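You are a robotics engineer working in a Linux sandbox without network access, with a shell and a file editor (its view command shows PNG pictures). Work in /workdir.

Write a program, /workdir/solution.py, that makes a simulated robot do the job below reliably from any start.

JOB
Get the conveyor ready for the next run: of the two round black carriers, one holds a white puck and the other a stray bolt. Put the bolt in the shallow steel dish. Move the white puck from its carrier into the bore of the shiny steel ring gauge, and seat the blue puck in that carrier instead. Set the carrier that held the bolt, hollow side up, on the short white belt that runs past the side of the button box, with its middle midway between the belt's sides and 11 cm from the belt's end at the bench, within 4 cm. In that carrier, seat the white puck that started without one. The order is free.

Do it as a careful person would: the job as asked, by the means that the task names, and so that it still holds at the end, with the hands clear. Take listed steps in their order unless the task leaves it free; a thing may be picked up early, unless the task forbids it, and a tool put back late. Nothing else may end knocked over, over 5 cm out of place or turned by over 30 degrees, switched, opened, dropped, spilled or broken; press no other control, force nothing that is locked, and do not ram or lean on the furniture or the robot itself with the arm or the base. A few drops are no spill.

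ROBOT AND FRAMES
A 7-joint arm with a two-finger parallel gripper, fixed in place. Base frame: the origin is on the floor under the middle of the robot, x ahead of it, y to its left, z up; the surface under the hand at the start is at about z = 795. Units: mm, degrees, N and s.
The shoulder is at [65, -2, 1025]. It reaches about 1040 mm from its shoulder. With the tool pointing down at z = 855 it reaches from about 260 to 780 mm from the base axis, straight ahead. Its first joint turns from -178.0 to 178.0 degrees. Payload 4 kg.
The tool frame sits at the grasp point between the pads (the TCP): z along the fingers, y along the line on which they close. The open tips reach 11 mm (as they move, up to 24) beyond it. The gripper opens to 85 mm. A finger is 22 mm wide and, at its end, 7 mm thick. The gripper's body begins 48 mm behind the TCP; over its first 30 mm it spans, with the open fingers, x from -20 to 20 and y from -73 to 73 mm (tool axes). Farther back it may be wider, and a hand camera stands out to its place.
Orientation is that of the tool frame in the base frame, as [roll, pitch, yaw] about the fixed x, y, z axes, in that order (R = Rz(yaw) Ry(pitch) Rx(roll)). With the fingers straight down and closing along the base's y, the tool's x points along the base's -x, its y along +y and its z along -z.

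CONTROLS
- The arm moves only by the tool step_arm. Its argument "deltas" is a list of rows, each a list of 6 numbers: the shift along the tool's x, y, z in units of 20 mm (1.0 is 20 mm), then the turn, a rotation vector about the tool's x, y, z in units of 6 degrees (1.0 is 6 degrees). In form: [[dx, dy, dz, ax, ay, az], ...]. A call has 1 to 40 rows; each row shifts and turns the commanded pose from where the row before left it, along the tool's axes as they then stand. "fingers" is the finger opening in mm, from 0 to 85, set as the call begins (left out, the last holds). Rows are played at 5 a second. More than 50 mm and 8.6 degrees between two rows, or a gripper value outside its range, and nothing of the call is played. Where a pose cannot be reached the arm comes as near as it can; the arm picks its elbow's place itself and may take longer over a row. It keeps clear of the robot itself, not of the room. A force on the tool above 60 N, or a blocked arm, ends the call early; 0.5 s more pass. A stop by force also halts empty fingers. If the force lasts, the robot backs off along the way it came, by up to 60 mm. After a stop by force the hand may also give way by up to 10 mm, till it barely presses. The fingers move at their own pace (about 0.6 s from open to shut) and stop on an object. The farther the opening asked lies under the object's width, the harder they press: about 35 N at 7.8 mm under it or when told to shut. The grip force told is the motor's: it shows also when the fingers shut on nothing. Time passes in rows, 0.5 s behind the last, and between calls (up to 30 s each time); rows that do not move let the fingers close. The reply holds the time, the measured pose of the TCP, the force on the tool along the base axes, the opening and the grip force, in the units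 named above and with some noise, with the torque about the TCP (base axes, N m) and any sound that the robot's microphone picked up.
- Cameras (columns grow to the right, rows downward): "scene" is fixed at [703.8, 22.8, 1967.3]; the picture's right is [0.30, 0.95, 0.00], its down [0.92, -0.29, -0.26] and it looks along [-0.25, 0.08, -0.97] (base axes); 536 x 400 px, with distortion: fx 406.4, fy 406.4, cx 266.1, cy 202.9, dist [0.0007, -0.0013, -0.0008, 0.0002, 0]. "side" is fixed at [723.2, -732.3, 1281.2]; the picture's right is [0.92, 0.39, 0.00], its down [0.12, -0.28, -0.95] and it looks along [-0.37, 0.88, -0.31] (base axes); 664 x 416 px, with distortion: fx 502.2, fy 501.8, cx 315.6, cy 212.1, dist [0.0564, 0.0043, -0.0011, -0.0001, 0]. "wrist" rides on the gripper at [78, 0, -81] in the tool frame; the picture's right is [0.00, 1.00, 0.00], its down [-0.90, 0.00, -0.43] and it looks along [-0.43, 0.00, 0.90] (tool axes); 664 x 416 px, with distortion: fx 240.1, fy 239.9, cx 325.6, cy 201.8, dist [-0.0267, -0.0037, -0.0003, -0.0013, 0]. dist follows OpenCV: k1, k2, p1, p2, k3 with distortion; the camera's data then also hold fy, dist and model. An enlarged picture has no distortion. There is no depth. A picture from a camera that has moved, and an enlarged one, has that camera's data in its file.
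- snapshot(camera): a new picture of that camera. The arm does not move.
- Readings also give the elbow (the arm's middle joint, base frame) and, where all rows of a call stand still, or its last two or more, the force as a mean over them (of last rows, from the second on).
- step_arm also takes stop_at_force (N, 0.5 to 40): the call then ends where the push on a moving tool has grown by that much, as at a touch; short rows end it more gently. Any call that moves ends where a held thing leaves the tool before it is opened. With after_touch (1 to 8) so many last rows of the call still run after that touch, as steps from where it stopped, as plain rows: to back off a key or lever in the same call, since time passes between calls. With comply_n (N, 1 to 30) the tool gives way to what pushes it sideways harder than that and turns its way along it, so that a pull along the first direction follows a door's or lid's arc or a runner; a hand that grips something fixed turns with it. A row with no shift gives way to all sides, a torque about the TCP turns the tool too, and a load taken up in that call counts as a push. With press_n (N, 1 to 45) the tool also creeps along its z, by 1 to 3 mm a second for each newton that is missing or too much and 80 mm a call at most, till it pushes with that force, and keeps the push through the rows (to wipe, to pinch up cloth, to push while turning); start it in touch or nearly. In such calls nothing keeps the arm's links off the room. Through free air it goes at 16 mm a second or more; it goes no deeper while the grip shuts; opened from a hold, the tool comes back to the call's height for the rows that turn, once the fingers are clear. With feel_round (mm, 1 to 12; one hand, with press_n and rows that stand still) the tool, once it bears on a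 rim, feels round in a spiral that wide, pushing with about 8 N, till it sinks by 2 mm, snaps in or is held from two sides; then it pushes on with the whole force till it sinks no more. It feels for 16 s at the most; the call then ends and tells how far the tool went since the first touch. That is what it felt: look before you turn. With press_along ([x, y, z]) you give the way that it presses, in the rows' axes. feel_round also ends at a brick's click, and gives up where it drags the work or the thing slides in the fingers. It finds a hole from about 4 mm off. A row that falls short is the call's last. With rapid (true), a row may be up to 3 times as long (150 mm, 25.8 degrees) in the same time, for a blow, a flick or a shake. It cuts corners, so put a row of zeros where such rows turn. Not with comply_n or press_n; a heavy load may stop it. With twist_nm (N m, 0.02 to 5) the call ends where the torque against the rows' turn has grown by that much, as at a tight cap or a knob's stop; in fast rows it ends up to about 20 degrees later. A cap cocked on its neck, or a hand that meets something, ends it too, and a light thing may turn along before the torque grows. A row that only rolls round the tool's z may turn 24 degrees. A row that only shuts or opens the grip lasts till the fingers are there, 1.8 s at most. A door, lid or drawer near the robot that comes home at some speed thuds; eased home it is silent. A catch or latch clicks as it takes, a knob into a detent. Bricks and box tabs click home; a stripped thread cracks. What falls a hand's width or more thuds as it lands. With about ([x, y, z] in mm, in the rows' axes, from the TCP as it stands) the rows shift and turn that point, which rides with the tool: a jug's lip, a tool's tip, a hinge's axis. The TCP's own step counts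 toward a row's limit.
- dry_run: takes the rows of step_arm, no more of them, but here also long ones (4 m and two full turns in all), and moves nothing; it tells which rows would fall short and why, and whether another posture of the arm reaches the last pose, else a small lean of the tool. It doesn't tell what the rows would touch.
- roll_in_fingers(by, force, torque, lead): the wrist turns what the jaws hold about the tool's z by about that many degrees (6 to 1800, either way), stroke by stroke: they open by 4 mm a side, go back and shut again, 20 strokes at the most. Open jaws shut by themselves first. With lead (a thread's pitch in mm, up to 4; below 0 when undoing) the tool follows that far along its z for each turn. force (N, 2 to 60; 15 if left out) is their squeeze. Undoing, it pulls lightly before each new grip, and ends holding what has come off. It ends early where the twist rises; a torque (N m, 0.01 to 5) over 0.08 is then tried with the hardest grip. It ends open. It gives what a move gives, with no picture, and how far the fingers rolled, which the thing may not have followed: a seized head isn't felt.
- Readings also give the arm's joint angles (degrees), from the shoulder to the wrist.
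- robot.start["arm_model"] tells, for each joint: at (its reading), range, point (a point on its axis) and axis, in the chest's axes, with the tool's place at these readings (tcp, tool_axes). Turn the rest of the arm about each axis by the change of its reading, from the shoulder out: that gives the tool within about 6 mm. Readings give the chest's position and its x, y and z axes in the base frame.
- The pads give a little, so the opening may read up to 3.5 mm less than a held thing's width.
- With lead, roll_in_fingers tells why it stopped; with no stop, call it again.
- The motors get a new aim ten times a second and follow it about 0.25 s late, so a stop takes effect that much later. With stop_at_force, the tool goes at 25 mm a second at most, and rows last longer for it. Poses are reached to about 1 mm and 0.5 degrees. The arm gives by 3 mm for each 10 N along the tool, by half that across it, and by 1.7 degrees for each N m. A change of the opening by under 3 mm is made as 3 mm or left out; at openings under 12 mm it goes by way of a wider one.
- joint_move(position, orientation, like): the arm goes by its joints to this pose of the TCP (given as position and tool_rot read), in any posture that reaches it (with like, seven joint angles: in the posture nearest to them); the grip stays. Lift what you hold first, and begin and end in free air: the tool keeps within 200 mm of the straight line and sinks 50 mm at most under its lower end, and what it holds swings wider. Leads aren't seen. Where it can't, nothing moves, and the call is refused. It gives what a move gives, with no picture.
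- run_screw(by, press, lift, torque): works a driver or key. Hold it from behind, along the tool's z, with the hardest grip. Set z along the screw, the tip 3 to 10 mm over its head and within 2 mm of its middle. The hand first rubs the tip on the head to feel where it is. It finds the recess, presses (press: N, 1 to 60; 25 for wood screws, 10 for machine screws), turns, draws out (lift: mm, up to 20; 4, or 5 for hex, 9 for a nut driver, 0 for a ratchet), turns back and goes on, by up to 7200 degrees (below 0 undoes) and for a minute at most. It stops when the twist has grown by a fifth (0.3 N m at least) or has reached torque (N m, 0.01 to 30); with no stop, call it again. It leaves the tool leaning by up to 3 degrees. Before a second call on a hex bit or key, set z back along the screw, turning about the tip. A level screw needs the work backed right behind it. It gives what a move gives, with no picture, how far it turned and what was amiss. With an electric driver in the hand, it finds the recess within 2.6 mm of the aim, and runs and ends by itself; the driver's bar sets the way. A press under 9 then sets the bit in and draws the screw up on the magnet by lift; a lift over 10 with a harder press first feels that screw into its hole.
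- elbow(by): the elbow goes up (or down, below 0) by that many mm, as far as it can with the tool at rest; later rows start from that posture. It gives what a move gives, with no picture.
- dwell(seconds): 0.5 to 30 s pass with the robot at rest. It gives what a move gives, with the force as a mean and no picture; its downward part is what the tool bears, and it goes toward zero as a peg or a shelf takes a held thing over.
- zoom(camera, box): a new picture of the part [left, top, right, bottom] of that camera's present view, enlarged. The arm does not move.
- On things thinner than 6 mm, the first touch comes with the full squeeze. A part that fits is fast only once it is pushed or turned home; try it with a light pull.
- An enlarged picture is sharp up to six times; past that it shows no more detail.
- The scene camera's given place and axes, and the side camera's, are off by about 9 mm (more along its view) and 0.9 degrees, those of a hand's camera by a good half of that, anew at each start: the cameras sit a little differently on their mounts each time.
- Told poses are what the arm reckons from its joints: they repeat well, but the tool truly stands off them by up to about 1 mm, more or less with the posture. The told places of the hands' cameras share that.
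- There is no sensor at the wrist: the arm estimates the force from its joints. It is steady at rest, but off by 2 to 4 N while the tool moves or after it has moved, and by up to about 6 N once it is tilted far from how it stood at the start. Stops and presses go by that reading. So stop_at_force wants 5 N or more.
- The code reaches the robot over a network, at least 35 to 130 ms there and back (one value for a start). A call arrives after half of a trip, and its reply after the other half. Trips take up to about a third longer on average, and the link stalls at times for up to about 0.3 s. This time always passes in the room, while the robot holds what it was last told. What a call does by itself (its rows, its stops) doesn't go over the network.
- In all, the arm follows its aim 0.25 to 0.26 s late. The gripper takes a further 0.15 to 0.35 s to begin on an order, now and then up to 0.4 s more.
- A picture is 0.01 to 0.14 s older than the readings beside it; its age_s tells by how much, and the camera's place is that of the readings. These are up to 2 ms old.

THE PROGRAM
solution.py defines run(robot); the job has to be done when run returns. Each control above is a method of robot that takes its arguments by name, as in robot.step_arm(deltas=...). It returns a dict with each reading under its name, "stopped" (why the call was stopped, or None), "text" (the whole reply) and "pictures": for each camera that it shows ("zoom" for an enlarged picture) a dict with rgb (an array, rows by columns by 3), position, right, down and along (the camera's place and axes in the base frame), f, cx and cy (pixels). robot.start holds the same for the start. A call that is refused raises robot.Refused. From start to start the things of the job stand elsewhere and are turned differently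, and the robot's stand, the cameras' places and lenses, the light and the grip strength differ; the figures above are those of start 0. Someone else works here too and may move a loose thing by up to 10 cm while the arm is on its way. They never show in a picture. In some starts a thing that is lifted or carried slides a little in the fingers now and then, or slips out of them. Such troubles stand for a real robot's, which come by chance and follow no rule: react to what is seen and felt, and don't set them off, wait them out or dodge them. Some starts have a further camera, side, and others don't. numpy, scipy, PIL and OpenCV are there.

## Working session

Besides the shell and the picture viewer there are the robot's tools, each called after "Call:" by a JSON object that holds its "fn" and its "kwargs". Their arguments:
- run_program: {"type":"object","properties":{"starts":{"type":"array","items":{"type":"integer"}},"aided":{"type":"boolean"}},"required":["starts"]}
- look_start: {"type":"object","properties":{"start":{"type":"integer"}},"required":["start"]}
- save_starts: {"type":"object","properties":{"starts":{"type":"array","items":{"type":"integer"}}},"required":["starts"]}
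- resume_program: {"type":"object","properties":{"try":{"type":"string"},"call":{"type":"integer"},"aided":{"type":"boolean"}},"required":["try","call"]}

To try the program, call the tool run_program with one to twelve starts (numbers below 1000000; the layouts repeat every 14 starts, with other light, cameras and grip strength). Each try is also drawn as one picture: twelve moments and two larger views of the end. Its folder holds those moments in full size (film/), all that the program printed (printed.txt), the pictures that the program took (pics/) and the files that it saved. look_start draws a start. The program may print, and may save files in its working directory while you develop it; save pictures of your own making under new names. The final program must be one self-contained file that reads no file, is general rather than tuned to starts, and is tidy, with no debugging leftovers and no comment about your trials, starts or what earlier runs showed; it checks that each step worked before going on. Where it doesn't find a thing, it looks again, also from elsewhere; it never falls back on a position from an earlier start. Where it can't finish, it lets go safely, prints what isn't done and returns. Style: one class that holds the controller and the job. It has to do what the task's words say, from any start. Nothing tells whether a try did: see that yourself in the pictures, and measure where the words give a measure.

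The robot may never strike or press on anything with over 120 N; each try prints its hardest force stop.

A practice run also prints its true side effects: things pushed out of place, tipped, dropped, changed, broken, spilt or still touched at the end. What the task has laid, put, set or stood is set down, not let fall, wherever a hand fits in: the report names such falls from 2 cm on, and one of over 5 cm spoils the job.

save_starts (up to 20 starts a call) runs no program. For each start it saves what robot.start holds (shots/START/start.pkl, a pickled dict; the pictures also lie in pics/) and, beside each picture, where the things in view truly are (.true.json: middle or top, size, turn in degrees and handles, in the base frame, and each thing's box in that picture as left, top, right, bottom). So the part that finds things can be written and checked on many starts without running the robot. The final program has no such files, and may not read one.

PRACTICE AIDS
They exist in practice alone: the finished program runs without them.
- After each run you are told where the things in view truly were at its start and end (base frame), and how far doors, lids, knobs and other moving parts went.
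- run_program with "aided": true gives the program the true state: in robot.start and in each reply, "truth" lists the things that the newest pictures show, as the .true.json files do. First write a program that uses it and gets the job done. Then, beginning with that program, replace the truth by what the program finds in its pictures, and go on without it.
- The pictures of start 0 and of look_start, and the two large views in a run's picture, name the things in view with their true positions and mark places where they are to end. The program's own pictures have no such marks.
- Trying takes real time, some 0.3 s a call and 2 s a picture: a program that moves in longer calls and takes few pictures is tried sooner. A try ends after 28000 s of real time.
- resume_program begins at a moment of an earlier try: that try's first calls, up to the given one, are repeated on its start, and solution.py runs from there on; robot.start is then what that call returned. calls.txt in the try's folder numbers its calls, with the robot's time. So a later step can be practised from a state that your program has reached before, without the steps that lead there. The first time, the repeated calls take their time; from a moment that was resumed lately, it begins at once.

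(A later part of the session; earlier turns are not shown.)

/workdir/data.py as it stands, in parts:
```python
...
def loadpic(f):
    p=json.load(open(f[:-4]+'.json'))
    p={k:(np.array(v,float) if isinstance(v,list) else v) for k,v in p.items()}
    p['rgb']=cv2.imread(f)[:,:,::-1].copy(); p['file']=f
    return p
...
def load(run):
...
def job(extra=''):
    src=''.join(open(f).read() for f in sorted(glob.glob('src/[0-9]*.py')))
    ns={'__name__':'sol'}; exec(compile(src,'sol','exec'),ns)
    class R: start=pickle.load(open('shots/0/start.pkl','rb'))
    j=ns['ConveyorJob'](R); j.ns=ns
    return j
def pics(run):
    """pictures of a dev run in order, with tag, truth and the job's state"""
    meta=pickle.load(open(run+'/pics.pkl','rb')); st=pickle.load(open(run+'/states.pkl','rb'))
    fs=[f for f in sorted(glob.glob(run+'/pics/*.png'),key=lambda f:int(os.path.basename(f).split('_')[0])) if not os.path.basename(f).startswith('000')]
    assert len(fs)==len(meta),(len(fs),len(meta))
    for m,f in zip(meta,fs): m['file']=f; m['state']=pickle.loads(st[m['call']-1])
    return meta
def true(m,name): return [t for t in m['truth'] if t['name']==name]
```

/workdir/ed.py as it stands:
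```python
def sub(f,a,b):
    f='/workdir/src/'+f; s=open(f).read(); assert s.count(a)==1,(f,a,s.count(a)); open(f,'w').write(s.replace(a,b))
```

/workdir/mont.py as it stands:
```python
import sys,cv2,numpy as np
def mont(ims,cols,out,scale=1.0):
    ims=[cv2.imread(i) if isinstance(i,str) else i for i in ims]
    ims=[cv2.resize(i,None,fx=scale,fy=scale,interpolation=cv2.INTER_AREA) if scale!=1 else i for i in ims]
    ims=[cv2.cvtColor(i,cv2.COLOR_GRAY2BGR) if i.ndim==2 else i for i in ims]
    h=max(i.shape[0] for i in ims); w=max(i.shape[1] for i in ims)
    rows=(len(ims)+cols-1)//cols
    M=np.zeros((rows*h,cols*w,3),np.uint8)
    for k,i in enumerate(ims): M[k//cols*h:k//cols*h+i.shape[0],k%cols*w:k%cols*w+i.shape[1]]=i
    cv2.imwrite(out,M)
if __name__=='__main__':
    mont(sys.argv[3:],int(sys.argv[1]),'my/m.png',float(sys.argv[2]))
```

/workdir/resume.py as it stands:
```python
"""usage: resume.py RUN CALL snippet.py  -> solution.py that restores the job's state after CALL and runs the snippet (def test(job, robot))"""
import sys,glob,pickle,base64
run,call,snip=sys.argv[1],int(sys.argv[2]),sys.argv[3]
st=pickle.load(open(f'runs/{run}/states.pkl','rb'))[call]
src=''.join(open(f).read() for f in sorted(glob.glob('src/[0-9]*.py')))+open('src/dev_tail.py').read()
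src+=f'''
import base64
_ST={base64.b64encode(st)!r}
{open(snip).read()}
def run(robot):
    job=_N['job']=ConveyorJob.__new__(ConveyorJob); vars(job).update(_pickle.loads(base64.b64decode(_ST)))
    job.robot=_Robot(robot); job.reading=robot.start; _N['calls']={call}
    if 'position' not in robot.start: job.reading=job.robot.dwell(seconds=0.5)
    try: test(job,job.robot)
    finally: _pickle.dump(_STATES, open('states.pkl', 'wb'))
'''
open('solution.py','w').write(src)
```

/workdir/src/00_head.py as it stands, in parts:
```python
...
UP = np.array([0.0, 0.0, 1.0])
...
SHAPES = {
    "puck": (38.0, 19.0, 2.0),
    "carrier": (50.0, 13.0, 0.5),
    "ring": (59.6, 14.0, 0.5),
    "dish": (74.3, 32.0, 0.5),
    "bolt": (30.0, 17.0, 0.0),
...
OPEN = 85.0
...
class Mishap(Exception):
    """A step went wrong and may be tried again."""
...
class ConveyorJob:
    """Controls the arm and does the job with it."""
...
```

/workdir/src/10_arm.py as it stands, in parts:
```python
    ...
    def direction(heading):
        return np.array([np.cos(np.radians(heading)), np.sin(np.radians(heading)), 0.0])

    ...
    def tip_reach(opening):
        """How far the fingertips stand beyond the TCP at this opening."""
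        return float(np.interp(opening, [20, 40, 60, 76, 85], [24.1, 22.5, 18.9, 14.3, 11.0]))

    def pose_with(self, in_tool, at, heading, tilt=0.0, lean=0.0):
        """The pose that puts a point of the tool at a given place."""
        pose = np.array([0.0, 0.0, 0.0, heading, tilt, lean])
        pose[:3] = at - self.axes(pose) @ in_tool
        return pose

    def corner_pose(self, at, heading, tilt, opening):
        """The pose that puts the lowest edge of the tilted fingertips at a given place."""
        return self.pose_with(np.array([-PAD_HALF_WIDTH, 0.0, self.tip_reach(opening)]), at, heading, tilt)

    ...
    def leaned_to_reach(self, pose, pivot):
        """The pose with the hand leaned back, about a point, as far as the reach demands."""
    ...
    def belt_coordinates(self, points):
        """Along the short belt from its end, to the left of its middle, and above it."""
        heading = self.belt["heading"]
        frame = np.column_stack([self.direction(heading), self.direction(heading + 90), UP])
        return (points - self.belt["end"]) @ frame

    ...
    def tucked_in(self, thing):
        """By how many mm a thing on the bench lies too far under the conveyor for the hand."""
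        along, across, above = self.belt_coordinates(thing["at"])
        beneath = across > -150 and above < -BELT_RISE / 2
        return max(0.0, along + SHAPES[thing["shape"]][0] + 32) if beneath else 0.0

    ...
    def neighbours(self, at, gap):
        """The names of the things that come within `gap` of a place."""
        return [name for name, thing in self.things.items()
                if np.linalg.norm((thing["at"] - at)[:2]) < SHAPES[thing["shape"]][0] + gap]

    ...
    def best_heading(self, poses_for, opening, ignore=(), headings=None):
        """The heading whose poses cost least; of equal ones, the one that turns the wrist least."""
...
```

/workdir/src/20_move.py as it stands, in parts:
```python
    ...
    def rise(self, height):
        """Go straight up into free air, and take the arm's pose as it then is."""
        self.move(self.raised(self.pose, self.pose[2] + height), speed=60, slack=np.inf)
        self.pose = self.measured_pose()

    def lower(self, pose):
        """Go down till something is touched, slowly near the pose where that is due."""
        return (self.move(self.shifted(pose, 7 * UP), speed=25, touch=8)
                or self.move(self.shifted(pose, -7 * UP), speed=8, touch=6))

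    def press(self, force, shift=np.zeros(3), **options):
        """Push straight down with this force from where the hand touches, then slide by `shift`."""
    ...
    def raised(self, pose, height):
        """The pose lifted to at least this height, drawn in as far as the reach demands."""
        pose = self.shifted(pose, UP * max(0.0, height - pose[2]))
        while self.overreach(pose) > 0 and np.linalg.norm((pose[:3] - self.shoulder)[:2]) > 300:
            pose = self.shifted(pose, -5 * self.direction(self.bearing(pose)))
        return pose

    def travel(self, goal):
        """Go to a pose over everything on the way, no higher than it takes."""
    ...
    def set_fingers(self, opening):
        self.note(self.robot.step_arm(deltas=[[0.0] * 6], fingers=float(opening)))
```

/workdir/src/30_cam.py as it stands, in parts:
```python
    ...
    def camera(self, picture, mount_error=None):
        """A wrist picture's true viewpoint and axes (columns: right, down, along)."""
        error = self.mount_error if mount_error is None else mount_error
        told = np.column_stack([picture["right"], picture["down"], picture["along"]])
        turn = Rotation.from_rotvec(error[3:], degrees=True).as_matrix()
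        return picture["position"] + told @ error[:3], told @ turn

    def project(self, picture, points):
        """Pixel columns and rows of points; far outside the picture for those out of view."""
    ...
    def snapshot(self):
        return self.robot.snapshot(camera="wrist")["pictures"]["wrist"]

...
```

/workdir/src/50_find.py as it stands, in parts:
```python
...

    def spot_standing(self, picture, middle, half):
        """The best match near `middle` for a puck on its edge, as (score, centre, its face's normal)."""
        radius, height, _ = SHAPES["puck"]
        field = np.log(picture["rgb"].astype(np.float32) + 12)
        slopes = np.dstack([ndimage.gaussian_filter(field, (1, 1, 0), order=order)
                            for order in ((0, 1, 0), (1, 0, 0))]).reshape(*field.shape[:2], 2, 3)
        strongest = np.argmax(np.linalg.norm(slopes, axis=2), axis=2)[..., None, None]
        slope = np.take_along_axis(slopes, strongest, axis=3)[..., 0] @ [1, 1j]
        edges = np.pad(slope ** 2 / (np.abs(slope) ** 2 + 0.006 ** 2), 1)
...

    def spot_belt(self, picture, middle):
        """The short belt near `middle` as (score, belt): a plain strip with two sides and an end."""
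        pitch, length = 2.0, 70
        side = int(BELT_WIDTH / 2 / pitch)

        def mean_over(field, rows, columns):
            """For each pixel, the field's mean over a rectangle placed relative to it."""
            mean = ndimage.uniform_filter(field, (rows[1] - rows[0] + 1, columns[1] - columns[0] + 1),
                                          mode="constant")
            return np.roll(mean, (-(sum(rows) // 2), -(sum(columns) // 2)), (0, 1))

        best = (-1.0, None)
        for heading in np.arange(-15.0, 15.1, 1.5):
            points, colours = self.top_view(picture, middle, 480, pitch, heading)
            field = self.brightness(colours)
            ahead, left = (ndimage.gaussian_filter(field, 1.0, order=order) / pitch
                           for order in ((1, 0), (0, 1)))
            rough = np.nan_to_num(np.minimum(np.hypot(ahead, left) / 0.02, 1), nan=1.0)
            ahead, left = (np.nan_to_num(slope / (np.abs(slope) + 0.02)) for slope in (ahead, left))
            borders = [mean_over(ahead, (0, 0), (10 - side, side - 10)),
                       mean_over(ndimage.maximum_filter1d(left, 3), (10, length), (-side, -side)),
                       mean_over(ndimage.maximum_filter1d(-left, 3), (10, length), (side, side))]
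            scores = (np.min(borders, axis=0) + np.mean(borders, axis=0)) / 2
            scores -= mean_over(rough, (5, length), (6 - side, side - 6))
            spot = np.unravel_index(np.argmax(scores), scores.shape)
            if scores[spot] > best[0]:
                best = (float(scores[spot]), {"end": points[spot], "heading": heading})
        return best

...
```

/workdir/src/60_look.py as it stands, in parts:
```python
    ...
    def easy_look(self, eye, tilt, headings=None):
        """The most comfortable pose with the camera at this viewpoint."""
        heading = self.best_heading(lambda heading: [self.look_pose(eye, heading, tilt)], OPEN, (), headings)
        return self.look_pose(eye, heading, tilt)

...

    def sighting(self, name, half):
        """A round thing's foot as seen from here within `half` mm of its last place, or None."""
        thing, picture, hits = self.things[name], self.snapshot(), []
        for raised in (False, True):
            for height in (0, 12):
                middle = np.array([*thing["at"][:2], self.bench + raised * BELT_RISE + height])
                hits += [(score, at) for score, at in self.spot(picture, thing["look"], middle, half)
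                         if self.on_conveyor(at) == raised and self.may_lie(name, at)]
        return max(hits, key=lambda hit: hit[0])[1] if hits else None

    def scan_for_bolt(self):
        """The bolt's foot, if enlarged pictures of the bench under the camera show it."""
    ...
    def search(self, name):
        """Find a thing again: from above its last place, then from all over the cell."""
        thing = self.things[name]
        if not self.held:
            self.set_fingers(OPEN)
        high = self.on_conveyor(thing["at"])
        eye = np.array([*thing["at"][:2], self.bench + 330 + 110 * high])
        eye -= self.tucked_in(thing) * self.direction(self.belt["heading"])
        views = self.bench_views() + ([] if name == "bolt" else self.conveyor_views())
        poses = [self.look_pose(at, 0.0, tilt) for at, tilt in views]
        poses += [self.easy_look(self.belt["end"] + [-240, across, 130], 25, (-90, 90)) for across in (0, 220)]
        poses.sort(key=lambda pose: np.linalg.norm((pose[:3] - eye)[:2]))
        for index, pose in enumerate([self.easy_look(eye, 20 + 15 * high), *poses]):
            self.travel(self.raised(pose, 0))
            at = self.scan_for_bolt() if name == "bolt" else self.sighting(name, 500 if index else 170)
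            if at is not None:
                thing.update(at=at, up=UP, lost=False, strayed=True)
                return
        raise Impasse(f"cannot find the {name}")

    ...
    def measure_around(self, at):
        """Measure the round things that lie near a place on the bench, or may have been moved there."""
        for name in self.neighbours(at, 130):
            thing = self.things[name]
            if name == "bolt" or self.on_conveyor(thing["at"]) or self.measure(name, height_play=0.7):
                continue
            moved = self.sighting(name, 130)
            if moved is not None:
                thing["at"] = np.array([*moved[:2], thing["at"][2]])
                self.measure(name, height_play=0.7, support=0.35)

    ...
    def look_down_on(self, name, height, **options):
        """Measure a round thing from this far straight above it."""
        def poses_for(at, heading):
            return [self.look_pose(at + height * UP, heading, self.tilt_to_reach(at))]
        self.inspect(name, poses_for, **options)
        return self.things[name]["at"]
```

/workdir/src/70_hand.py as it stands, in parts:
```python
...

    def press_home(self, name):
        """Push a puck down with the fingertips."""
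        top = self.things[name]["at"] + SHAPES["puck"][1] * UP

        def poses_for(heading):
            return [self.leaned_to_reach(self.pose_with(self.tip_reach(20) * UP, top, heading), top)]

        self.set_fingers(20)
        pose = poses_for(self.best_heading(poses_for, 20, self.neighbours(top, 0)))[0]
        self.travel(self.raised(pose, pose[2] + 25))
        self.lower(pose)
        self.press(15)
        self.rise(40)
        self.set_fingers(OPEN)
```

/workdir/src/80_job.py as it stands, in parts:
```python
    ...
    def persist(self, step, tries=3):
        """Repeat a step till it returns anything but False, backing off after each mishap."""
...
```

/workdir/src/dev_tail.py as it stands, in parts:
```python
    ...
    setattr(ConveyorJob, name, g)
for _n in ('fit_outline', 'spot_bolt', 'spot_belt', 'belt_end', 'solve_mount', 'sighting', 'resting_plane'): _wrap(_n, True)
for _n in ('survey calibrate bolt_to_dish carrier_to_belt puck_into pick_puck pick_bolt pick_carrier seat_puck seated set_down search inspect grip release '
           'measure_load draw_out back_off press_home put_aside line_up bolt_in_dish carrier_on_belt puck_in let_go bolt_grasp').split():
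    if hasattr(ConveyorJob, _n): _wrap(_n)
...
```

```bash
cd /workdir && cat > snip3.py <<EOF
$(cat stand_lib.txt)
def test(job, robot):
    for name, at, heading in (("loose white puck", (540., 230), 115), ("blue puck", (420., -60), 75)):
        job.persist(lambda: stand(job, name, np.array([*at, job.bench]), heading), 1)
    for name in ("loose white puck", "blue puck"):
        job.persist(lambda: job.look_down_on(name, 210) is None or True, 1)
EOF
python3 resume.py 022_start33 86 snip3.py; sed -i "s/    finally: _pickle.dump(_STATES, open('states.pkl', 'wb'))/    finally: _pickle.dump(_STATES, open('states.pkl', 'wb')); _pickle.dump(_PICS, open('pics.pkl', 'wb'))/" resume.py; python3 resume.py 022_start33 86 snip3.py
```

```text
(no output)
```

Call:
{"fn": "resume_program", "kwargs": {"try": "022_start33", "call": 86, "aided": true}}

```text
start 33: the program crashed; ended at 151 s after 0 calls; force stops 0; side effects: none; picture: runs/023_start33/film.png
truly, at the start (base frame, mm): bolt middle [387.0, 40.0, 812.0], turned -90.0 degrees; scrap dish top [327.0, 428.0, 799.0], turned -86.0 degrees; puck middle [746.0, 314.0, 963.0], turned -90.0 degrees; ring gauge bore top [239.0, 70.0, 795.0], turned 59.0 degrees; puck middle [406.0, -82.0, 804.0], turned -98.0 degrees; carrier top [746.0, 314.0, 953.0], turned -90.0 degrees; puck carrier middle [387.0, 40.0, 801.0], turned -90.0 degrees; cross belt start top [750.0, 110.0, 945.0], turned -90.0 degrees; puck middle [503.0, 148.0, 804.0], turned -77.0 degrees; carrier top [387.0, 40.0, 803.0], turned -90.0 degrees; start button middle [639.0, -155.0, 874.0], slid to -0.0 (shut 0.0, open 4.0); stop button middle [639.0, -217.0, 874.0], slid to -0.0 (shut 0.0, open 4.0)
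truly, at the end (base frame, mm): bolt middle [330.0, 433.0, 808.0], turned -121.0 degrees; scrap dish top [327.0, 428.0, 799.0], turned -86.0 degrees; puck middle [746.0, 314.0, 963.0], turned -90.0 degrees; ring gauge bore top [239.0, 70.0, 795.0], turned 59.0 degrees; puck middle [406.0, -82.0, 804.0], turned -98.0 degrees; carrier top [746.0, 314.0, 953.0], turned -90.0 degrees; puck carrier middle [742.0, 114.0, 951.0], turned -40.0 degrees; cross belt start top [750.0, 110.0, 945.0], turned -90.0 degrees; puck middle [503.0, 148.0, 804.0], turned -77.0 degrees; carrier top [742.0, 114.0, 953.0], turned -40.0 degrees; puck carrier middle [746.0, 314.0, 952.0], turned -90.0 degrees; start button middle [639.0, -155.0, 874.0], slid to -0.0 (shut 0.0, open 4.0); direction switch middle [740.0, -170.0, 881.0], turned to -30.0 degrees (shut -30.0, open 30.0); stop button middle [639.0, -217.0, 874.0], slid to -0.0 (shut 0.0, open 4.0); camera hold switch middle [740.0, -265.0, 881.0], turned to -30.0 degrees (shut -30.0, open 30.0); ring light lead middle [1049.0, 176.0, 1293.0]
truly, parts that move: start button slides from 0 (shut) to 4 (open) mm: -0 at the start, -0 to -0 on the way, -0 at the end; stop button slides from 0 (shut) to 4 (open) mm: -0 at the start, -0 to -0 on the way, -0 at the end; direction switch turns from -30 (shut) to 30 (open) degrees: -30 at the start, -30 to -30 on the way, -30 at the end; reset button slides from 0 (shut) to 4 (open) mm: -0 at the start, -0 to -0 on the way, -0 at the end; jog button slides from 0 (shut) to 4 (open) mm: -0 at the start, -0 to -0 on the way, -0 at the end; camera hold switch turns from -30 (shut) to 30 (open) degrees: -30 at the start, -30 to -30 on the way, -30 at the end
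Traceback (most recent call last):
  File "solution.py", line 1513, in run
    try: test(job,job.robot)
         ~~~~^^^^^^^^^^^^^^^
  File "solution.py", line 1505, in test
    job.persist(lambda: stand(job, name, np.array([*at, job.bench]), heading), 1)
    ~~~~~~~~~~~^^^^^^^^^^^^^^^^^^^^^^^^^^^^^^^^^^^^^^^^^^^^^^^^^^^^^^^^^^^^^^^^^^
  File "solution.py", line 1351, in persist
    if step() is not False:
       ~~~~^^
  File "solution.py", line 1505, in <lambda>
    job.persist(lambda: stand(job, name, np.array([*at, job.bench]), heading), 1)
                        ~~~~~^^^^^^^^^^^^^^^^^^^^^^^^^^^^^^^^^^^^^^^^^^^^^^^^
  File "solution.py", line 1493, in stand
    job.persist(lambda: job.held or job.pick_puck(name, "ring gauge", 4.0), 5)
    ~~~~~~~~~~~^^^^^^^^^^^^^^^^^^^^^^^^^^^^^^^^^^^^^^^^^^^^^^^^^^^^^^^^^^^^^^^
  File "solution.py", line 1351, in persist
    if step() is not False:
       ~~~~^^
  File "solution.py", line 1493, in <lambda>
    job.persist(lambda: job.held or job.pick_puck(name, "ring gauge", 4.0), 5)
                                    ~~~~~~~~~~~~~^^^^^^^^^^^^^^^^^^^^^^^^^
  File "solution.py", line 1468, in g
    r = f(self, *a, **k)
  File "solution.py", line 1179, in pick_puck
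    self.set_fingers(OPEN)
    ~~~~~~~~~~~~~~~~^^^^^^
  File "solution.py", line 412, in set_fingers
    self.note(self.robot.step_arm(deltas=[[0.0] * 6], fingers=float(opening)))
              ~~~~~~~~~~~~~~~~~~~^^^^^^^^^^^^^^^^^^^^^^^^^^^^^^^^^^^^^^^^^^^^
  File "solution.py", line 1441, in call
    if j: _STATES[_N['calls']] = _pickle.dumps({a: b for a, b in vars(j).items() if a != 'robot' and a != 'reading'})
                                 ~~~~~~~~~~~~~^^^^^^^^^^^^^^^^^^^^^^^^^^^^^^^^^^^^^^^^^^^^^^^^^^^^^^^^^^^^^^^^^^^^^^^
AttributeError: Can't get local object 'stand.<locals>.<lambda>'
```

```bash
cd /workdir && grep "sighting\|!!\|fit_out\|> \|pic\[" $(ls -d runs/023*)/dev.log | sed -e 's/up=[^]]*]//g' | cut -c1-130 | grep -v "pic\[" | uniq -c; grep truth runs/023*/dev.log | tail -1; ls runs/023*/pics | wc -l
```

```text
      1 > pick_puck (loose white puck, ring gauge, 4.00) call 86
      1   !! AttributeError("Can't get local object 'stand.<locals>.<lambda>'")
2
```

```bash
cd /workdir && python3 - <<'EOF'
s=open('stand_lib.txt').read()
s=s.replace("    job.tilt_to_reach = lambda *a: 48.0\n","    keep = ConveyorJob.tilt_to_reach; ConveyorJob.tilt_to_reach = lambda *a: 48.0\n").replace("    del job.tilt_to_reach\n","    ConveyorJob.tilt_to_reach = keep\n")
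open('stand_lib.txt','w').write(s)
EOF
cat > snip3.py <<EOF
$(cat stand_lib.txt)
def test(job, robot):
    for name, at, heading in (("loose white puck", (540., 230), 115), ("blue puck", (420., -60), 75)):
        job.persist(lambda: stand(job, name, np.array([*at, job.bench]), heading), 1)
    for name in ("loose white puck", "blue puck"):
        job.persist(lambda: job.look_down_on(name, 210) is None or True, 1)
EOF
python3 resume.py 022_start33 86 snip3.py
```

```text
(no output)
```

Call:
{"fn": "resume_program", "kwargs": {"try": "022_start33", "call": 86, "aided": true}}

```text
start 33: the program ran to its end; ended at 507 s after 171 calls; force stops 0; side effects: none; picture: runs/024_start33/film.png
truly, at the start (base frame, mm): bolt middle [387.0, 40.0, 812.0], turned -90.0 degrees; scrap dish top [327.0, 428.0, 799.0], turned -86.0 degrees; puck middle [746.0, 314.0, 963.0], turned -90.0 degrees; ring gauge bore top [239.0, 70.0, 795.0], turned 59.0 degrees; puck middle [406.0, -82.0, 804.0], turned -98.0 degrees; carrier top [746.0, 314.0, 953.0], turned -90.0 degrees; puck carrier middle [387.0, 40.0, 801.0], turned -90.0 degrees; cross belt start top [750.0, 110.0, 945.0], turned -90.0 degrees; puck middle [503.0, 148.0, 804.0], turned -77.0 degrees; carrier top [387.0, 40.0, 803.0], turned -90.0 degrees; start button middle [639.0, -155.0, 874.0], slid to -0.0 (shut 0.0, open 4.0); stop button middle [639.0, -217.0, 874.0], slid to -0.0 (shut 0.0, open 4.0)
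truly, at the end (base frame, mm): bolt middle [330.0, 433.0, 808.0], turned -121.0 degrees; scrap dish top [327.0, 428.0, 799.0], turned -86.0 degrees; puck middle [746.0, 314.0, 963.0], turned -90.0 degrees; ring gauge bore top [239.0, 70.0, 795.0], turned 59.0 degrees; puck middle [421.0, -60.0, 833.0], turned 165.0 degrees; carrier top [746.0, 314.0, 953.0], turned -90.0 degrees; puck carrier middle [742.0, 114.0, 951.0], turned -40.0 degrees; cross belt start top [750.0, 110.0, 945.0], turned -90.0 degrees; puck middle [541.0, 231.0, 833.0], turned 25.0 degrees; carrier top [742.0, 114.0, 953.0], turned -40.0 degrees; start button middle [639.0, -155.0, 874.0], slid to -0.0 (shut 0.0, open 4.0); ring gauge middle [239.0, 70.0, 802.0], turned 59.0 degrees; stop button middle [639.0, -217.0, 874.0], slid to -0.0 (shut 0.0, open 4.0); reset button middle [639.0, -279.0, 874.0], slid to -0.0 (shut 0.0, open 4.0); jog button middle [639.0, -341.0, 874.0], slid to -0.0 (shut 0.0, open 4.0); direction switch middle [740.0, -170.0, 881.0], turned to -30.0 degrees (shut -30.0, open 30.0)
truly, parts that move: start button slides from 0 (shut) to 4 (open) mm: -0 at the start, -0 to -0 on the way, -0 at the end; stop button slides from 0 (shut) to 4 (open) mm: -0 at the start, -0 to -0 on the way, -0 at the end; direction switch turns from -30 (shut) to 30 (open) degrees: -30 at the start, -30 to -30 on the way, -30 at the end; camera hold switch turns from -30 (shut) to 30 (open) degrees: -30 at the start, -30 to -30 on the way, -30 at the end; reset button slides from 0 (shut) to 4 (open) mm: -0 at the start, -0 to -0 on the way, -0 at the end; jog button slides from 0 (shut) to 4 (open) mm: -0 at the start, -0 to -0 on the way, -0 at the end; read button slides from 0 (shut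) to 4 (open) mm: -0 at the start, -0 to -0 on the way, -0 at the end; zero button slides from 0 (shut) to 4 (open) mm: -0 at the start, -0 to -0 on the way, -0 at the end
Trouble: cannot make out the loose white puck.
Trouble: cannot make out the blue puck.
```

```bash
cd /workdir && grep "sighting\|!!\|fit_out\|> \|pic\[" $(ls -d runs/024*)/dev.log | sed -e 's/up=[^]]*]//g' | cut -c1-130 | grep -v "pic\[" | uniq -c; grep truth runs/024*/dev.log | tail -1; ls runs/024*/pics | wc -l
```

```text
      1 > pick_puck (loose white puck, ring gauge, 4.00) call 86
      1   > inspect (loose white puck, .) call 87
      1     fit_outline ({shape=puck at=[504. 150. 795.]}, 10.00, 3.00) -> {shape=puck at=[504.11 147.75 794.64]  support=1.00}
      1   fit_outline ({shape=puck at=[504.11 147.75 794.64]  support=1.00}, 6, 1) -> {shape=puck at=[503.95 147.85 794.62]  support=0.95}
      1   > grip (loose white puck, 70, 80) call 93
      1 > measure_load () call 95
      1   fit_outline ({shape=puck at=[503.69 147.91 824.91] }, 10.00) -> {shape=puck at=[504.8  148.61 824.96]  support=0.89}
      1 > pick_puck (blue puck, ring gauge, 4.00) call 104
      1   > inspect (blue puck, .) call 105
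      1     fit_outline ({shape=puck at=[408. -82. 795.]}, 10.00, 3.00) -> {shape=puck at=[407.06 -82.13 794.15]  support=1.00}
      1   fit_outline ({shape=puck at=[407.06 -82.13 794.15]  support=1.00}, 6, 1) -> {shape=puck at=[406.78 -82.05 794.54]  support=0.98}
      1   > grip (blue puck, 70, 80) call 110
      1 > measure_load () call 112
      1   fit_outline ({shape=puck at=[406.79 -81.65 824.34] }, 10.00) -> {shape=puck at=[407.67 -81.38 824.13]  support=0.94}
      1 > inspect (loose white puck, .) call 121
      1   > search (loose white puck) call 121
      1     sighting (170) -> None
     11     sighting (500) -> None
      1     sighting (500) -> [273.  60. 807.]
      1   resting_plane  -> (807.36, [0. 0. 0.])
      1   fit_outline ({shape=puck at=[273.  60. 807.] }, 10.00, 8.00) -> {shape=puck at=[261.77  70.84 789.87]  support=0.21}
      1   > search (loose white puck) call 150
      1     sighting (170) -> None
     14     sighting (500) -> None
      1     sighting (500) -> [551. 218. 807.]
      1   resting_plane  -> (795.00, [0. 0. 0.])
      1   fit_outline ({shape=puck at=[551. 218. 807.] }, 10.00, 8.00) -> {shape=puck at=[540.33 214.48 792.49]  support=0.23}
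      1   > search (loose white puck) call 185
      1     sighting (170) -> None
     13     sighting (500) -> None
      1     sighting (500) -> [549. 220. 807.]
      1   resting_plane  -> (795.00, [0. 0. 0.])
      1   fit_outline ({shape=puck at=[549. 220. 807.] }, 10.00, 8.00) -> {shape=puck at=[539.62 211.24 798.03]  support=0.24}
      1   !! Impasse('cannot make out the loose white puck')
      1 > back_off () call 218
      1 > inspect (blue puck, .) call 219
      1   > search (blue puck) call 219
      1     sighting (170) -> None
      4     sighting (500) -> None
      1     sighting (500) -> [425. -42. 795.]
      1   resting_plane  -> (795.00, [0. 0. 0.])
      1   fit_outline ({shape=puck at=[425. -42. 795.] }, 10.00, 8.00) -> {shape=puck at=[425. -42. 795.]  support=0.00}
      1   > search (blue puck) call 234
      1     sighting (170) -> None
      2     sighting (500) -> None
      1     sighting (500) -> [423. -76. 807.]
      1   resting_plane  -> (795.00, [0. 0. 0.])
      1   fit_outline ({shape=puck at=[423. -76. 807.] }, 10.00, 8.00) -> {shape=puck at=[423. -76. 807.]  support=0.00}
      1   > search (blue puck) call 245
      1     sighting (170) -> None
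      2     sighting (500) -> None
      1     sighting (500) -> [425. -78. 807.]
      1   resting_plane  -> (795.00, [0. 0. 0.])
      1   fit_outline ({shape=puck at=[425. -78. 807.] }, 10.00, 8.00) -> {shape=puck at=[425. -78. 807.]  support=0.00}
      1   !! Impasse('cannot make out the blue puck')
      1 > back_off () call 256
     truth bolt:330,433,808/0 dish:327,428,799/ puck:746,314,963/0 puck:421,-60,833/90 carrier:742,114,951/0 puck:541,231,833/90 gauge:239,70,802/0
142
```

```bash
cd /workdir && python3 - <<'EOF'
s=open('src/50_find.py').read()
a=s.index('    def spot_standing'); b=s.index('    def spot_belt')
s=s[:a]+'''    def standing_likeness(self, picture, centres, headings):
        """How well a picture shows the outline of a puck on its edge, by its axis' heading and centre."""
        radius, height, _ = SHAPES["puck"]
        field = np.log(picture["rgb"].astype(np.float32) + 12)
        slopes = sum(unit * ndimage.gaussian_filter(field, (1.2, 1.2, 0), order=order)
                     for unit, order in ((1, (0, 1, 0)), (1j, (1, 0, 0))))
        squared = np.mean(slopes ** 2, axis=2)
        edges = np.pad(squared / (np.abs(squared) + 0.006 ** 2), 1)
        views = centres - self.camera(picture)[0]
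        scores = []
        for heading in headings:
            normal = self.direction(heading)
            facing = views @ normal / np.linalg.norm(views, axis=1)
            spokes = self.spokes(normal, 32)
            sides = -np.sign(facing[:, None] * (views @ spokes.T))
            columns, rows = self.project(picture, centres[:, None] + radius * spokes
                                         + sides[..., None] * (height / 2 - 1) * normal)
            flat = np.dot(np.stack(self.project(picture, centres[:, None] + radius * spokes), -1), [1, 1j])
            tangents = np.roll(flat, 1, axis=1) - np.roll(flat, -1, axis=1)
            seen = edges[np.clip(rows + 1.5, 0, len(edges) - 1).astype(int),
                         np.clip(columns + 1.5, 0, edges.shape[1] - 1).astype(int)]
            scores.append(-np.real(seen * np.exp(-2j * np.angle(tangents))).mean(axis=1) * (np.abs(facing) > 0.25))
        return np.array(scores)

'''+s[b:]
open('src/50_find.py','w').write(s)
EOF
cat > t_stand2.py <<'EOF'
from data import *
import sys,time
def rpics(run):
    meta=pickle.load(open(run+'/pics.pkl','rb')); st=pickle.load(open(run+'/states.pkl','rb'))
    fs=[f for f in sorted(glob.glob(run+'/pics/*.png'),key=lambda f:int(os.path.basename(f).split('_')[0])) if not os.path.basename(f).startswith('000')][-len(meta):]
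    for m,f in zip(meta,fs): m['file']=f; m['state']=pickle.loads(st[m['call']-1])
    return meta
j=job()
for run,lo,hi in (('runs/024_start33',121,150),('runs/024_start33',150,185),('runs/015_start10',None,None),('runs/016_start18',166,192)):
    P=rpics(run)
    P=[m for m in P if 'wrist' in m['file'] and (lo<m['call']<hi)] if lo else [m for m in P[38:53] if 'wrist' in m['file']]
    vars(j).update(P[0]['state'])
    c=np.mgrid[180:660:4.,-250:650:4.,833:834].reshape(3,-1).T
    for n,t in j.things.items():
        if not t.get('lost') and t['at'][2]<900: c=c[np.linalg.norm((c-t['at'])[:,:2],axis=1)>j.ns['SHAPES'][t['shape']][0]]
    H=np.arange(0,180,10); t0=time.time()
    V=np.array([j.standing_likeness(loadpic(m['file']),c,H) for m in P])
    print(run,len(P),'time',round(time.time()-t0),[ (t['centre'],t['tilt']) for t in true(P[3],'puck') if t.get('tilt')==90])
    for k in (1,3,4):
        S=np.sort(V,axis=0)[-k:].mean(0); out=[]
        for _ in range(5):
            h,i=np.unravel_index(S.argmax(),S.shape); out.append((round(float(S[h,i]),2),c[i,:2].astype(int).tolist(),int(H[h]))); S[:,np.linalg.norm(c-c[i],axis=1)<40]=0
        print('  top',k,out)
EOF
python3 t_stand2.py
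```

```text
runs/024_start33 13 time 34 [([421.0, -60.0, 833.0], 90), ([541.0, 231.0, 833.0], 90)]
  top 1 [(0.97, [424, -62], 70), (0.94, [544, 230], 120), (0.76, [356, 262], 110), (0.76, [652, -218], 160), (0.75, [588, 630], 10)]
  top 3 [(0.96, [424, -62], 70), (0.8, [544, 230], 120), (0.64, [608, 478], 20), (0.63, [644, 290], 10), (0.63, [652, -218], 160)]
  top 4 [(0.96, [424, -62], 80), (0.73, [544, 230], 120), (0.62, [644, 290], 10), (0.6, [608, 478], 20), (0.59, [644, 66], 170)]
runs/024_start33 16 time 39 [([421.0, -60.0, 833.0], 90), ([541.0, 231.0, 833.0], 90)]
  top 1 [(0.97, [424, -62], 70), (0.95, [544, 230], 120), (0.74, [612, 474], 20), (0.74, [640, 326], 0), (0.74, [468, 50], 90)]
  top 3 [(0.97, [424, -62], 70), (0.87, [544, 230], 120), (0.65, [644, 326], 0), (0.64, [652, -218], 160), (0.63, [648, 26], 0)]
  top 4 [(0.96, [424, -62], 70), (0.84, [544, 230], 110), (0.59, [428, -22], 90), (0.58, [268, 122], 80), (0.57, [652, -218], 160)]
runs/015_start10 15 time 37 [([624.0, 152.0, 833.0], 90)]
  top 1 [(0.95, [340, -110], 60), (0.91, [628, 154], 0), (0.75, [632, 638], 20), (0.75, [520, -106], 150), (0.75, [408, 330], 110)]
  top 3 [(0.81, [340, -110], 60), (0.74, [628, 154], 0), (0.68, [420, 334], 100), (0.66, [648, 70], 0), (0.64, [624, 462], 10)]
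  top 4 [(0.77, [340, -110], 60), (0.69, [628, 154], 0), (0.64, [648, 70], 0), (0.61, [624, 462], 10), (0.59, [640, 274], 10)]
runs/016_start18 12 time 28 []
  top 1 [(0.89, [240, 154], 60), (0.74, [608, 526], 20), (0.72, [368, 374], 60), (0.72, [640, 290], 0), (0.71, [640, 194], 170)]
  top 3 [(0.7, [232, 162], 60), (0.64, [640, 194], 170), (0.61, [640, 118], 170), (0.61, [640, 294], 0), (0.59, [604, 538], 20)]
  top 4 [(0.63, [640, 194], 170), (0.6, [640, 122], 170), (0.6, [232, 162], 50), (0.57, [640, 234], 170), (0.56, [604, 534], 20)]
```

```bash
cd /workdir && python3 - <<'EOF'
from ed import sub
s=open('src/50_find.py').read()
a=s.index('    def standing_likeness'); b=s.index('    def spot_belt')
s=s[:a]+'''    def spot_standing(self, picture, middle, half, pitch):
        """The best match near `middle` for a puck on its edge, as (score, foot, its axis' heading)."""
        radius, height, _ = SHAPES["puck"]
        field = np.log(picture["rgb"].astype(np.float32) + 12)
        slopes = sum(unit * ndimage.gaussian_filter(field, (1.2, 1.2, 0), order=order)
                     for unit, order in ((1, (0, 1, 0)), (1j, (1, 0, 0))))
        squared = np.mean(slopes ** 2, axis=2)
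        edges = np.pad(squared / (np.abs(squared) + 0.006 ** 2), 1)
        steps = np.arange(-half, half + 1, pitch)
        feet = np.stack(np.meshgrid(middle[0] + steps, middle[1] + steps, self.bench), -1).reshape(-1, 3)
        free = (feet[:, 0] > 150) & (self.belt_coordinates(feet)[:, 0] < 10)
        for thing in self.things.values():
            if not thing.get("lost"):
                free &= np.linalg.norm(feet - thing["at"], axis=1) > SHAPES[thing["shape"]][0] + 30
        centres = feet[free] + radius * UP
        views = centres - self.camera(picture)[0]
        best = (0.0, middle, 0)
        for heading in range(0, 180 * free.any(), 10):
            normal = self.direction(heading)
            facing = views @ normal / np.linalg.norm(views, axis=1)
            spokes = self.spokes(normal, 32)
            rims = centres[:, None] + radius * spokes
            circles = np.stack(self.project(picture, rims), -1) @ [1, 1j]
            tangents = np.roll(circles, 1, axis=1) - np.roll(circles, -1, axis=1)
            sides = -np.sign(facing[:, None] * (views @ spokes.T))[..., None]
            columns, rows = self.project(picture, rims + sides * (height / 2 - 1) * normal)
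            seen = edges[np.clip(rows + 1.5, 0, len(edges) - 1).astype(int),
                         np.clip(columns + 1.5, 0, edges.shape[1] - 1).astype(int)]
            scores = -np.real(seen * np.exp(-2j * np.angle(tangents))).mean(axis=1) * (np.abs(facing) > 0.25)
            if scores.max() > best[0]:
                best = (float(scores.max()), feet[free][np.argmax(scores)], heading)
        return best

'''+s[b:]
open('src/50_find.py','w').write(s)
sub('60_look.py','''    def sighting(self, name, half):
        """A round thing's foot as seen from here within `half` mm of its last place, or None."""
        thing, picture, hits = self.things[name], self.snapshot(), []
''','''    def sighting(self, name, picture, half):
        """A round thing's foot, if the picture shows it within `half` mm of its last place."""
        thing, hits = self.things[name], []
''')
sub('60_look.py','''            at = self.scan_for_bolt() if name == "bolt" else self.sighting(name, 500 if index else 170)
''','''            if name == "bolt":
                at = self.scan_for_bolt()
            else:
                picture = self.snapshot()
                at = self.sighting(name, picture, 500 if index else 170)
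                if thing["shape"] == "puck" and not self.held and (index or at is None):
                    self.lay_flat(name, picture)
''')
sub('60_look.py','self.sighting(name, 130)','self.sighting(name, self.snapshot(), 130)')
s=open('src/70_hand.py').read()
a=s.index('    def press_home')
s=s[:a]+'''    def push_on(self, poses_for, opening, force, shift=np.zeros(3)):
        """Press the fingertips on the top of something in the best of poses_for(heading)."""
        self.set_fingers(opening)
        under = self.neighbours(poses_for(0)[0][:3], 0)
        pose = poses_for(self.best_heading(poses_for, opening, under))[0]
        self.travel(self.raised(pose, pose[2] + 25))
        if self.lower(pose):
            self.press(force, shift)
        self.rise(40)
        self.set_fingers(OPEN)

    def press_home(self, name):
        top = self.things[name]["at"] + SHAPES["puck"][1] * UP
        tips = self.tip_reach(20) * UP
        self.push_on(lambda heading: [self.leaned_to_reach(self.pose_with(tips, top, heading), top)], 20, 15)

    def lay_flat(self, name, picture):
        """If the picture shows a puck on its edge, make sure of that from closer by and tip it over."""
        puck, radius = self.things[name], SHAPES["puck"][0]
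        score, foot, axis = self.spot_standing(picture, self.camera(picture)[0], 340, 4.0)
        if score < 0.82:
            return

        def crowding(heading):
            landing = foot + 50 * self.direction(heading)
            return (np.linalg.norm(landing[:2] - [400, 200]) + 10 * self.tucked_in(dict(puck, at=landing))
                    + 200 * len(set(self.neighbours(landing, radius + 10)) - {name}))

        fall = min(axis, axis + 180, key=crowding)
        self.travel(self.easy_look(foot + 140 * self.direction(fall) + 300 * UP, 25,
                                   range(fall + 90, fall + 271, 15)))
        score, foot, _ = self.spot_standing(self.snapshot(), foot, 24, 1.5)
        if score > 0.8:
            puck["at"], shift = foot, 45 * self.direction(fall)
            self.push_on(lambda heading: [self.corner_pose(foot + 2 * radius * UP, heading, 30, 0)], 0, 5, shift)
            puck["at"] = foot + shift
            raise Mishap(f"the {name} stood on its edge and had to be tipped over")
'''
open('src/70_hand.py','w').write(s)
EOF
sed -i "s/'belt_end', 'solve_mount'/'belt_end', 'spot_standing', 'solve_mount'/; s/measure_load draw_out back_off/measure_load draw_out push_on back_off/" src/dev_tail.py
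cat > snip3.py <<EOF
$(cat stand_lib.txt)
def test(job, robot):
    for pair in ((("loose white puck", (540., 230), 115), ("blue puck", (420., -60), 75)), (("loose white puck", (400., 150), 140), ("blue puck", (560., 60), 90))):
        for name, at, heading in pair:
            job.persist(lambda: stand(job, name, np.array([*at, job.bench]), heading), 1)
            print(job.persist(lambda: job.look_down_on(name, 210) is None or True, 4))
EOF
python3 resume.py 022_start33 86 snip3.py
```

```text
(no output)
```

Call:
{"fn": "resume_program", "kwargs": {"try": "022_start33", "call": 86, "aided": true}}

```text
start 33: the program crashed; ended at 557 s after 180 calls; force stops 0; side effects: blue puck is still touched; picture: runs/025_start33/film.png
truly, at the start (base frame, mm): bolt middle [387.0, 40.0, 812.0], turned -90.0 degrees; scrap dish top [327.0, 428.0, 799.0], turned -86.0 degrees; puck middle [746.0, 314.0, 963.0], turned -90.0 degrees; ring gauge bore top [239.0, 70.0, 795.0], turned 59.0 degrees; puck middle [406.0, -82.0, 804.0], turned -98.0 degrees; carrier top [746.0, 314.0, 953.0], turned -90.0 degrees; puck carrier middle [387.0, 40.0, 801.0], turned -90.0 degrees; cross belt start top [750.0, 110.0, 945.0], turned -90.0 degrees; puck middle [503.0, 148.0, 804.0], turned -77.0 degrees; carrier top [387.0, 40.0, 803.0], turned -90.0 degrees; start button middle [639.0, -155.0, 874.0], slid to -0.0 (shut 0.0, open 4.0); stop button middle [639.0, -217.0, 874.0], slid to -0.0 (shut 0.0, open 4.0)
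truly, at the end (base frame, mm): bolt middle [330.0, 433.0, 808.0], turned -121.0 degrees; scrap dish top [327.0, 428.0, 799.0], turned -86.0 degrees; puck middle [746.0, 314.0, 963.0], turned -90.0 degrees; ring gauge bore top [239.0, 70.0, 795.0], turned 59.0 degrees; puck middle [559.0, 60.0, 941.0], turned -154.0 degrees; carrier top [746.0, 314.0, 953.0], turned -90.0 degrees; puck carrier middle [742.0, 114.0, 951.0], turned -40.0 degrees; cross belt start top [750.0, 110.0, 945.0], turned -90.0 degrees; puck middle [378.0, 174.0, 804.0], turned 90.0 degrees; carrier top [742.0, 114.0, 953.0], turned -40.0 degrees; start button middle [639.0, -155.0, 874.0], slid to -0.0 (shut 0.0, open 4.0); stop button middle [639.0, -217.0, 874.0], slid to -0.0 (shut 0.0, open 4.0); direction switch middle [740.0, -170.0, 881.0], turned to -30.0 degrees (shut -30.0, open 30.0); puck carrier middle [746.0, 314.0, 952.0], turned -90.0 degrees; ring gauge middle [239.0, 70.0, 802.0], turned 59.0 degrees; reset button middle [639.0, -279.0, 874.0], slid to -0.0 (shut 0.0, open 4.0)
truly, parts that move: start button slides from 0 (shut) to 4 (open) mm: -0 at the start, -0 to -0 on the way, -0 at the end; stop button slides from 0 (shut) to 4 (open) mm: -0 at the start, -0 to -0 on the way, -0 at the end; direction switch turns from -30 (shut) to 30 (open) degrees: -30 at the start, -30 to -30 on the way, -30 at the end; camera hold switch turns from -30 (shut) to 30 (open) degrees: -30 at the start, -30 to -30 on the way, -30 at the end; reset button slides from 0 (shut) to 4 (open) mm: -0 at the start, -0 to -0 on the way, -0 at the end; jog button slides from 0 (shut) to 4 (open) mm: -0 at the start, -0 to -0 on the way, -0 at the end
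Trouble: the loose white puck stood on its edge and had to be tipped over.
True
Trouble: the blue puck stood on its edge and had to be tipped over.
True
Trouble: the loose white puck stood on its edge and had to be tipped over.
True
Trouble: the hand does not fit past the conveyor.
Traceback (most recent call last):
  File "solution.py", line 1541, in run
    try: test(job,job.robot)
         ~~~~^^^^^^^^^^^^^^^
  File "solution.py", line 1535, in test
    print(job.persist(lambda: job.look_down_on(name, 210) is None or True, 4))
          ~~~~~~~~~~~^^^^^^^^^^^^^^^^^^^^^^^^^^^^^^^^^^^^^^^^^^^^^^^^^^^^^^^^
  File "solution.py", line 1379, in persist
    if step() is not False:
       ~~~~^^
  File "solution.py", line 1535, in <lambda>
    print(job.persist(lambda: job.look_down_on(name, 210) is None or True, 4))
                              ~~~~~~~~~~~~~~~~^^^^^^^^^^^
  File "solution.py", line 970, in look_down_on
    self.inspect(name, poses_for, **options)
    ~~~~~~~~~~~~^^^^^^^^^^^^^^^^^^^^^^^^^^^^
  File "solution.py", line 1496, in g
    r = f(self, *a, **k)
  File "solution.py", line 952, in inspect
    if self.things[name].get("lost"):
       ~~~~~~~~~~~^^^^^^
KeyError: 'blue puck'
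```

```bash
cd /workdir && grep "sighting\|!!\|spot_st\|> s\|> pu\|press_n" $(ls -d runs/025*)/dev.log | sed -e 's/up=[^]]*]//g' -e "s/'press_along.*}//" | cut -c1-150 | uniq -c
```

```text
      1   > search (loose white puck) call 104
      1     sighting (pic, 170) -> None
      1     spot_standing ([ 570.04  205.13 1126.99], 340, 4.00) -> (0.70, [350.04 261.13 795.  ], 100)
      1     sighting (pic, 500) -> None
      1     spot_standing ([ 593.04  191.46 1283.15], 340, 4.00) -> (0.72, [469.04 455.46 795.  ], 60)
      1     sighting (pic, 500) -> None
      1     spot_standing ([ 502.73  192.06 1282.64], 340, 4.00) -> (0.74, [638.73 324.06 795.  ], 0)
      1     sighting (pic, 500) -> None
      1     spot_standing ([ 523.79  192.46 1267.03], 340, 4.00) -> (0.70, [227.79 500.46 795.  ], 70)
      1     sighting (pic, 500) -> None
      1     spot_standing ([ 683.96  241.87 1281.81], 340, 4.00) -> (0.73, [555.96 505.87 795.  ], 60)
      1     sighting (pic, 500) -> None
      1     spot_standing ([ 593.14  371.56 1282.74], 340, 4.00) -> (0.71, [469.14 227.56 795.  ], 90)
      1     sighting (pic, 500) -> None
      1     spot_standing ([ 401.46  338.19 1076.63], 340, 4.00) -> (0.64, [269.46 218.19 795.  ], 160)
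      1     sighting (pic, 500) -> None
      1     spot_standing ([ 593.14   -8.34 1283.14], 340, 4.00) -> (0.69, [545.14 231.66 795.  ], 110)
      1     sighting (pic, 500) -> None
      1     spot_standing ([ 401.33  118.54 1077.55], 340, 4.00) -> (0.60, [629.33 -73.46 795.  ], 20)
      1     sighting (pic, 500) -> None
      1     spot_standing ([ 404.22  192.68 1266.82], 340, 4.00) -> (0.58, [152.22 416.68 795.  ], 90)
      1     sighting (pic, 500) -> None
      1     spot_standing ([ 524.42  442.18 1267.12], 340, 4.00) -> (0.91, [544.42 230.18 795.  ], 120)
      1     spot_standing ([544.42 230.18 795.  ], 24, 1.50) -> (0.83, [541.42 230.18 795.  ], 110)
      1     > push_on (., 0, 5, [-22.5   38.97   0.  ]) call 129
      1       #134 step_arm {'press_n': 5,  t 263.9 [515.8, 269.3, 892.2] [179.8, -30.0, 0.2] F [1.5, 1.5, 1.6] w 0.0 17.8  
      1     !! Mishap('the loose white puck stood on its edge and had to be tipped over')
      1   > search (loose white puck) call 137
      1     sighting (pic, 170) -> [524.92 253.15 795.  ]
      1   > search (blue puck) call 161
      1     sighting (pic, 170) -> None
      1     spot_standing ([ 447.33  -89.09 1127.18], 340, 4.00) -> (0.65, [ 195.33 -209.09  795.  ], 20)
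      1     sighting (pic, 500) -> None
      1     spot_standing ([ 523.85 -108.46 1267.22], 340, 4.00) -> (0.71, [ 259.85 -264.46  795.  ], 90)
      1     sighting (pic, 500) -> None
      1     spot_standing ([ 403.75  -57.86 1267.44], 340, 4.00) -> (0.66, [ 155.75 -209.86  795.  ], 90)
      1     sighting (pic, 500) -> None
      1     spot_standing ([ 593.83   -7.24 1282.75], 340, 4.00) -> (0.70, [ 465.83 -151.24  795.  ], 90)
      1     sighting (pic, 500) -> [425. -78. 807.]
      1     spot_standing ([ 400.95  118.11 1077.44], 340, 4.00) -> (0.78, [420.95 -57.89 795.  ], 80)
      1   > search (blue puck) call 174
      1     sighting (pic, 170) -> None
      1     spot_standing ([ 427.05  -85.78 1127.32], 340, 4.00) -> (0.63, [ 279.05 -165.78  795.  ], 80)
      1     sighting (pic, 500) -> None
      1     spot_standing ([ 524.19 -107.64 1266.55], 340, 4.00) -> (0.71, [260.19 172.36 795.  ], 70)
      1     sighting (pic, 500) -> None
      1     spot_standing ([ 403.19  -57.64 1267.27], 340, 4.00) -> (0.68, [ 151.19 -213.64  795.  ], 90)
      1     sighting (pic, 500) -> None
      1     spot_standing ([ 594.77   -7.53 1282.02], 340, 4.00) -> (0.70, [ 466.77 -151.53  795.  ], 90)
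      1     sighting (pic, 500) -> [425. -78. 807.]
      1     spot_standing ([ 400.85  117.31 1077.15], 340, 4.00) -> (0.85, [424.85 -58.69 795.  ], 70)
      1     spot_standing ([424.85 -58.69 795.  ], 24, 1.50) -> (0.92, [423.35 -60.19 795.  ], 80)
      1     > push_on (., 0, 5, [15.39 42.29  0.  ]) call 187
      1       #192 step_arm {'press_n': 5,  t 399.4 [436.8, -15.5, 893.5] [-179.9, -30.0, -50.3] F [0.0, 0.1, 0.2] w 0.0 18.4  
      1     !! Mishap('the blue puck stood on its edge and had to be tipped over')
      1   > search (blue puck) call 195
      1     sighting (pic, 170) -> [436.74 -19.9  795.  ]
      1   > search (loose white puck) call 219
      1     sighting (pic, 170) -> None
      1     spot_standing ([ 430.85  124.5  1127.24], 340, 4.00) -> (0.73, [230.85 216.5  795.  ], 90)
      1     sighting (pic, 500) -> None
      1     spot_standing ([ 401.17  118.07 1077.07], 340, 4.00) -> (0.56, [625.17 -73.93 795.  ], 20)
      1     sighting (pic, 500) -> None
      1     spot_standing ([ 523.7   191.86 1266.49], 340, 4.00) -> (0.70, [227.7  -28.14 795.  ], 100)
      1     sighting (pic, 500) -> None
      1     spot_standing ([ 503.72  191.74 1282.71], 340, 4.00) -> (0.73, [639.72 327.74 795.  ], 0)
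      1     sighting (pic, 500) -> None
      1     spot_standing ([ 403.07  192.05 1267.35], 340, 4.00) -> (0.61, [171.07 416.05 795.  ], 100)
      1     sighting (pic, 500) -> None
      1     spot_standing ([ 593.43  192.46 1282.96], 340, 4.00) -> (0.75, [469.43 456.46 795.  ], 60)
      1     sighting (pic, 500) -> None
      1     spot_standing ([ 400.66  337.6  1077.94], 340, 4.00) -> (0.69, [404.66 153.6  795.  ], 140)
      1     sighting (pic, 500) -> None
      1     spot_standing ([ 593.85   -7.83 1282.85], 340, 4.00) -> (0.86, [421.85 140.17 795.  ], 140)
      1     spot_standing ([421.85 140.17 795.  ], 24, 1.50) -> (0.98, [403.85 153.67 795.  ], 140)
      1     > push_on (., 0, 5, [-34.47  28.93   0.  ]) call 238
      1       #243 step_arm {'press_n': 5,  t 521.8 [366.9, 182.9, 891.5] [-179.9, -30.2, -10.0] F [1.4, -0.1, 0.0] w 0.0 18.0  
      1     !! Mishap('the loose white puck stood on its edge and had to be tipped over')
      1   > search (loose white puck) call 246
      1     sighting (pic, 170) -> [379.38 174.6  795.  ]
      1   !! KeyError('blue puck')
```

```bash
cd /workdir && sed -i 's/        if score < 0.82:/        if score < 0.76:/' src/70_hand.py && for r in 014_start16 016_start25; do echo == $r; sed -n '/carrier slipped/,$p' runs/$r/dev.log | grep "^> \|^  > \|^= " | head -8; done; grep -n '"fell"\|fell=' src/*.py
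```

```text
== 014_start16
> back_off () call 70
> carrier_on_belt () call 71
  > inspect (bolt carrier, .) call 72
> let_go () call 76
> puck_into (loose white puck, bolt carrier, 8.00) call 76
  > pick_puck (loose white puck, bolt carrier, 1.50) call 76
  > seat_puck (bolt carrier, 8.00) call 85
> back_off () call 87
== 016_start25
> back_off () call 73
> carrier_on_belt () call 74
  > inspect (bolt carrier, .) call 75
> let_go () call 79
> puck_into (loose white puck, bolt carrier, 8.00) call 79
  > pick_puck (loose white puck, bolt carrier, 1.50) call 79
  > seat_puck (bolt carrier, 8.00) call 88
> puck_in (loose white puck, bolt carrier, 8.00) call 101
src/70_hand.py:25:        self.things[name], self.held = dict(thing, up=UP, lost=True, fell=True), None
src/80_job.py:16:        if bolt.get("fell"):
```

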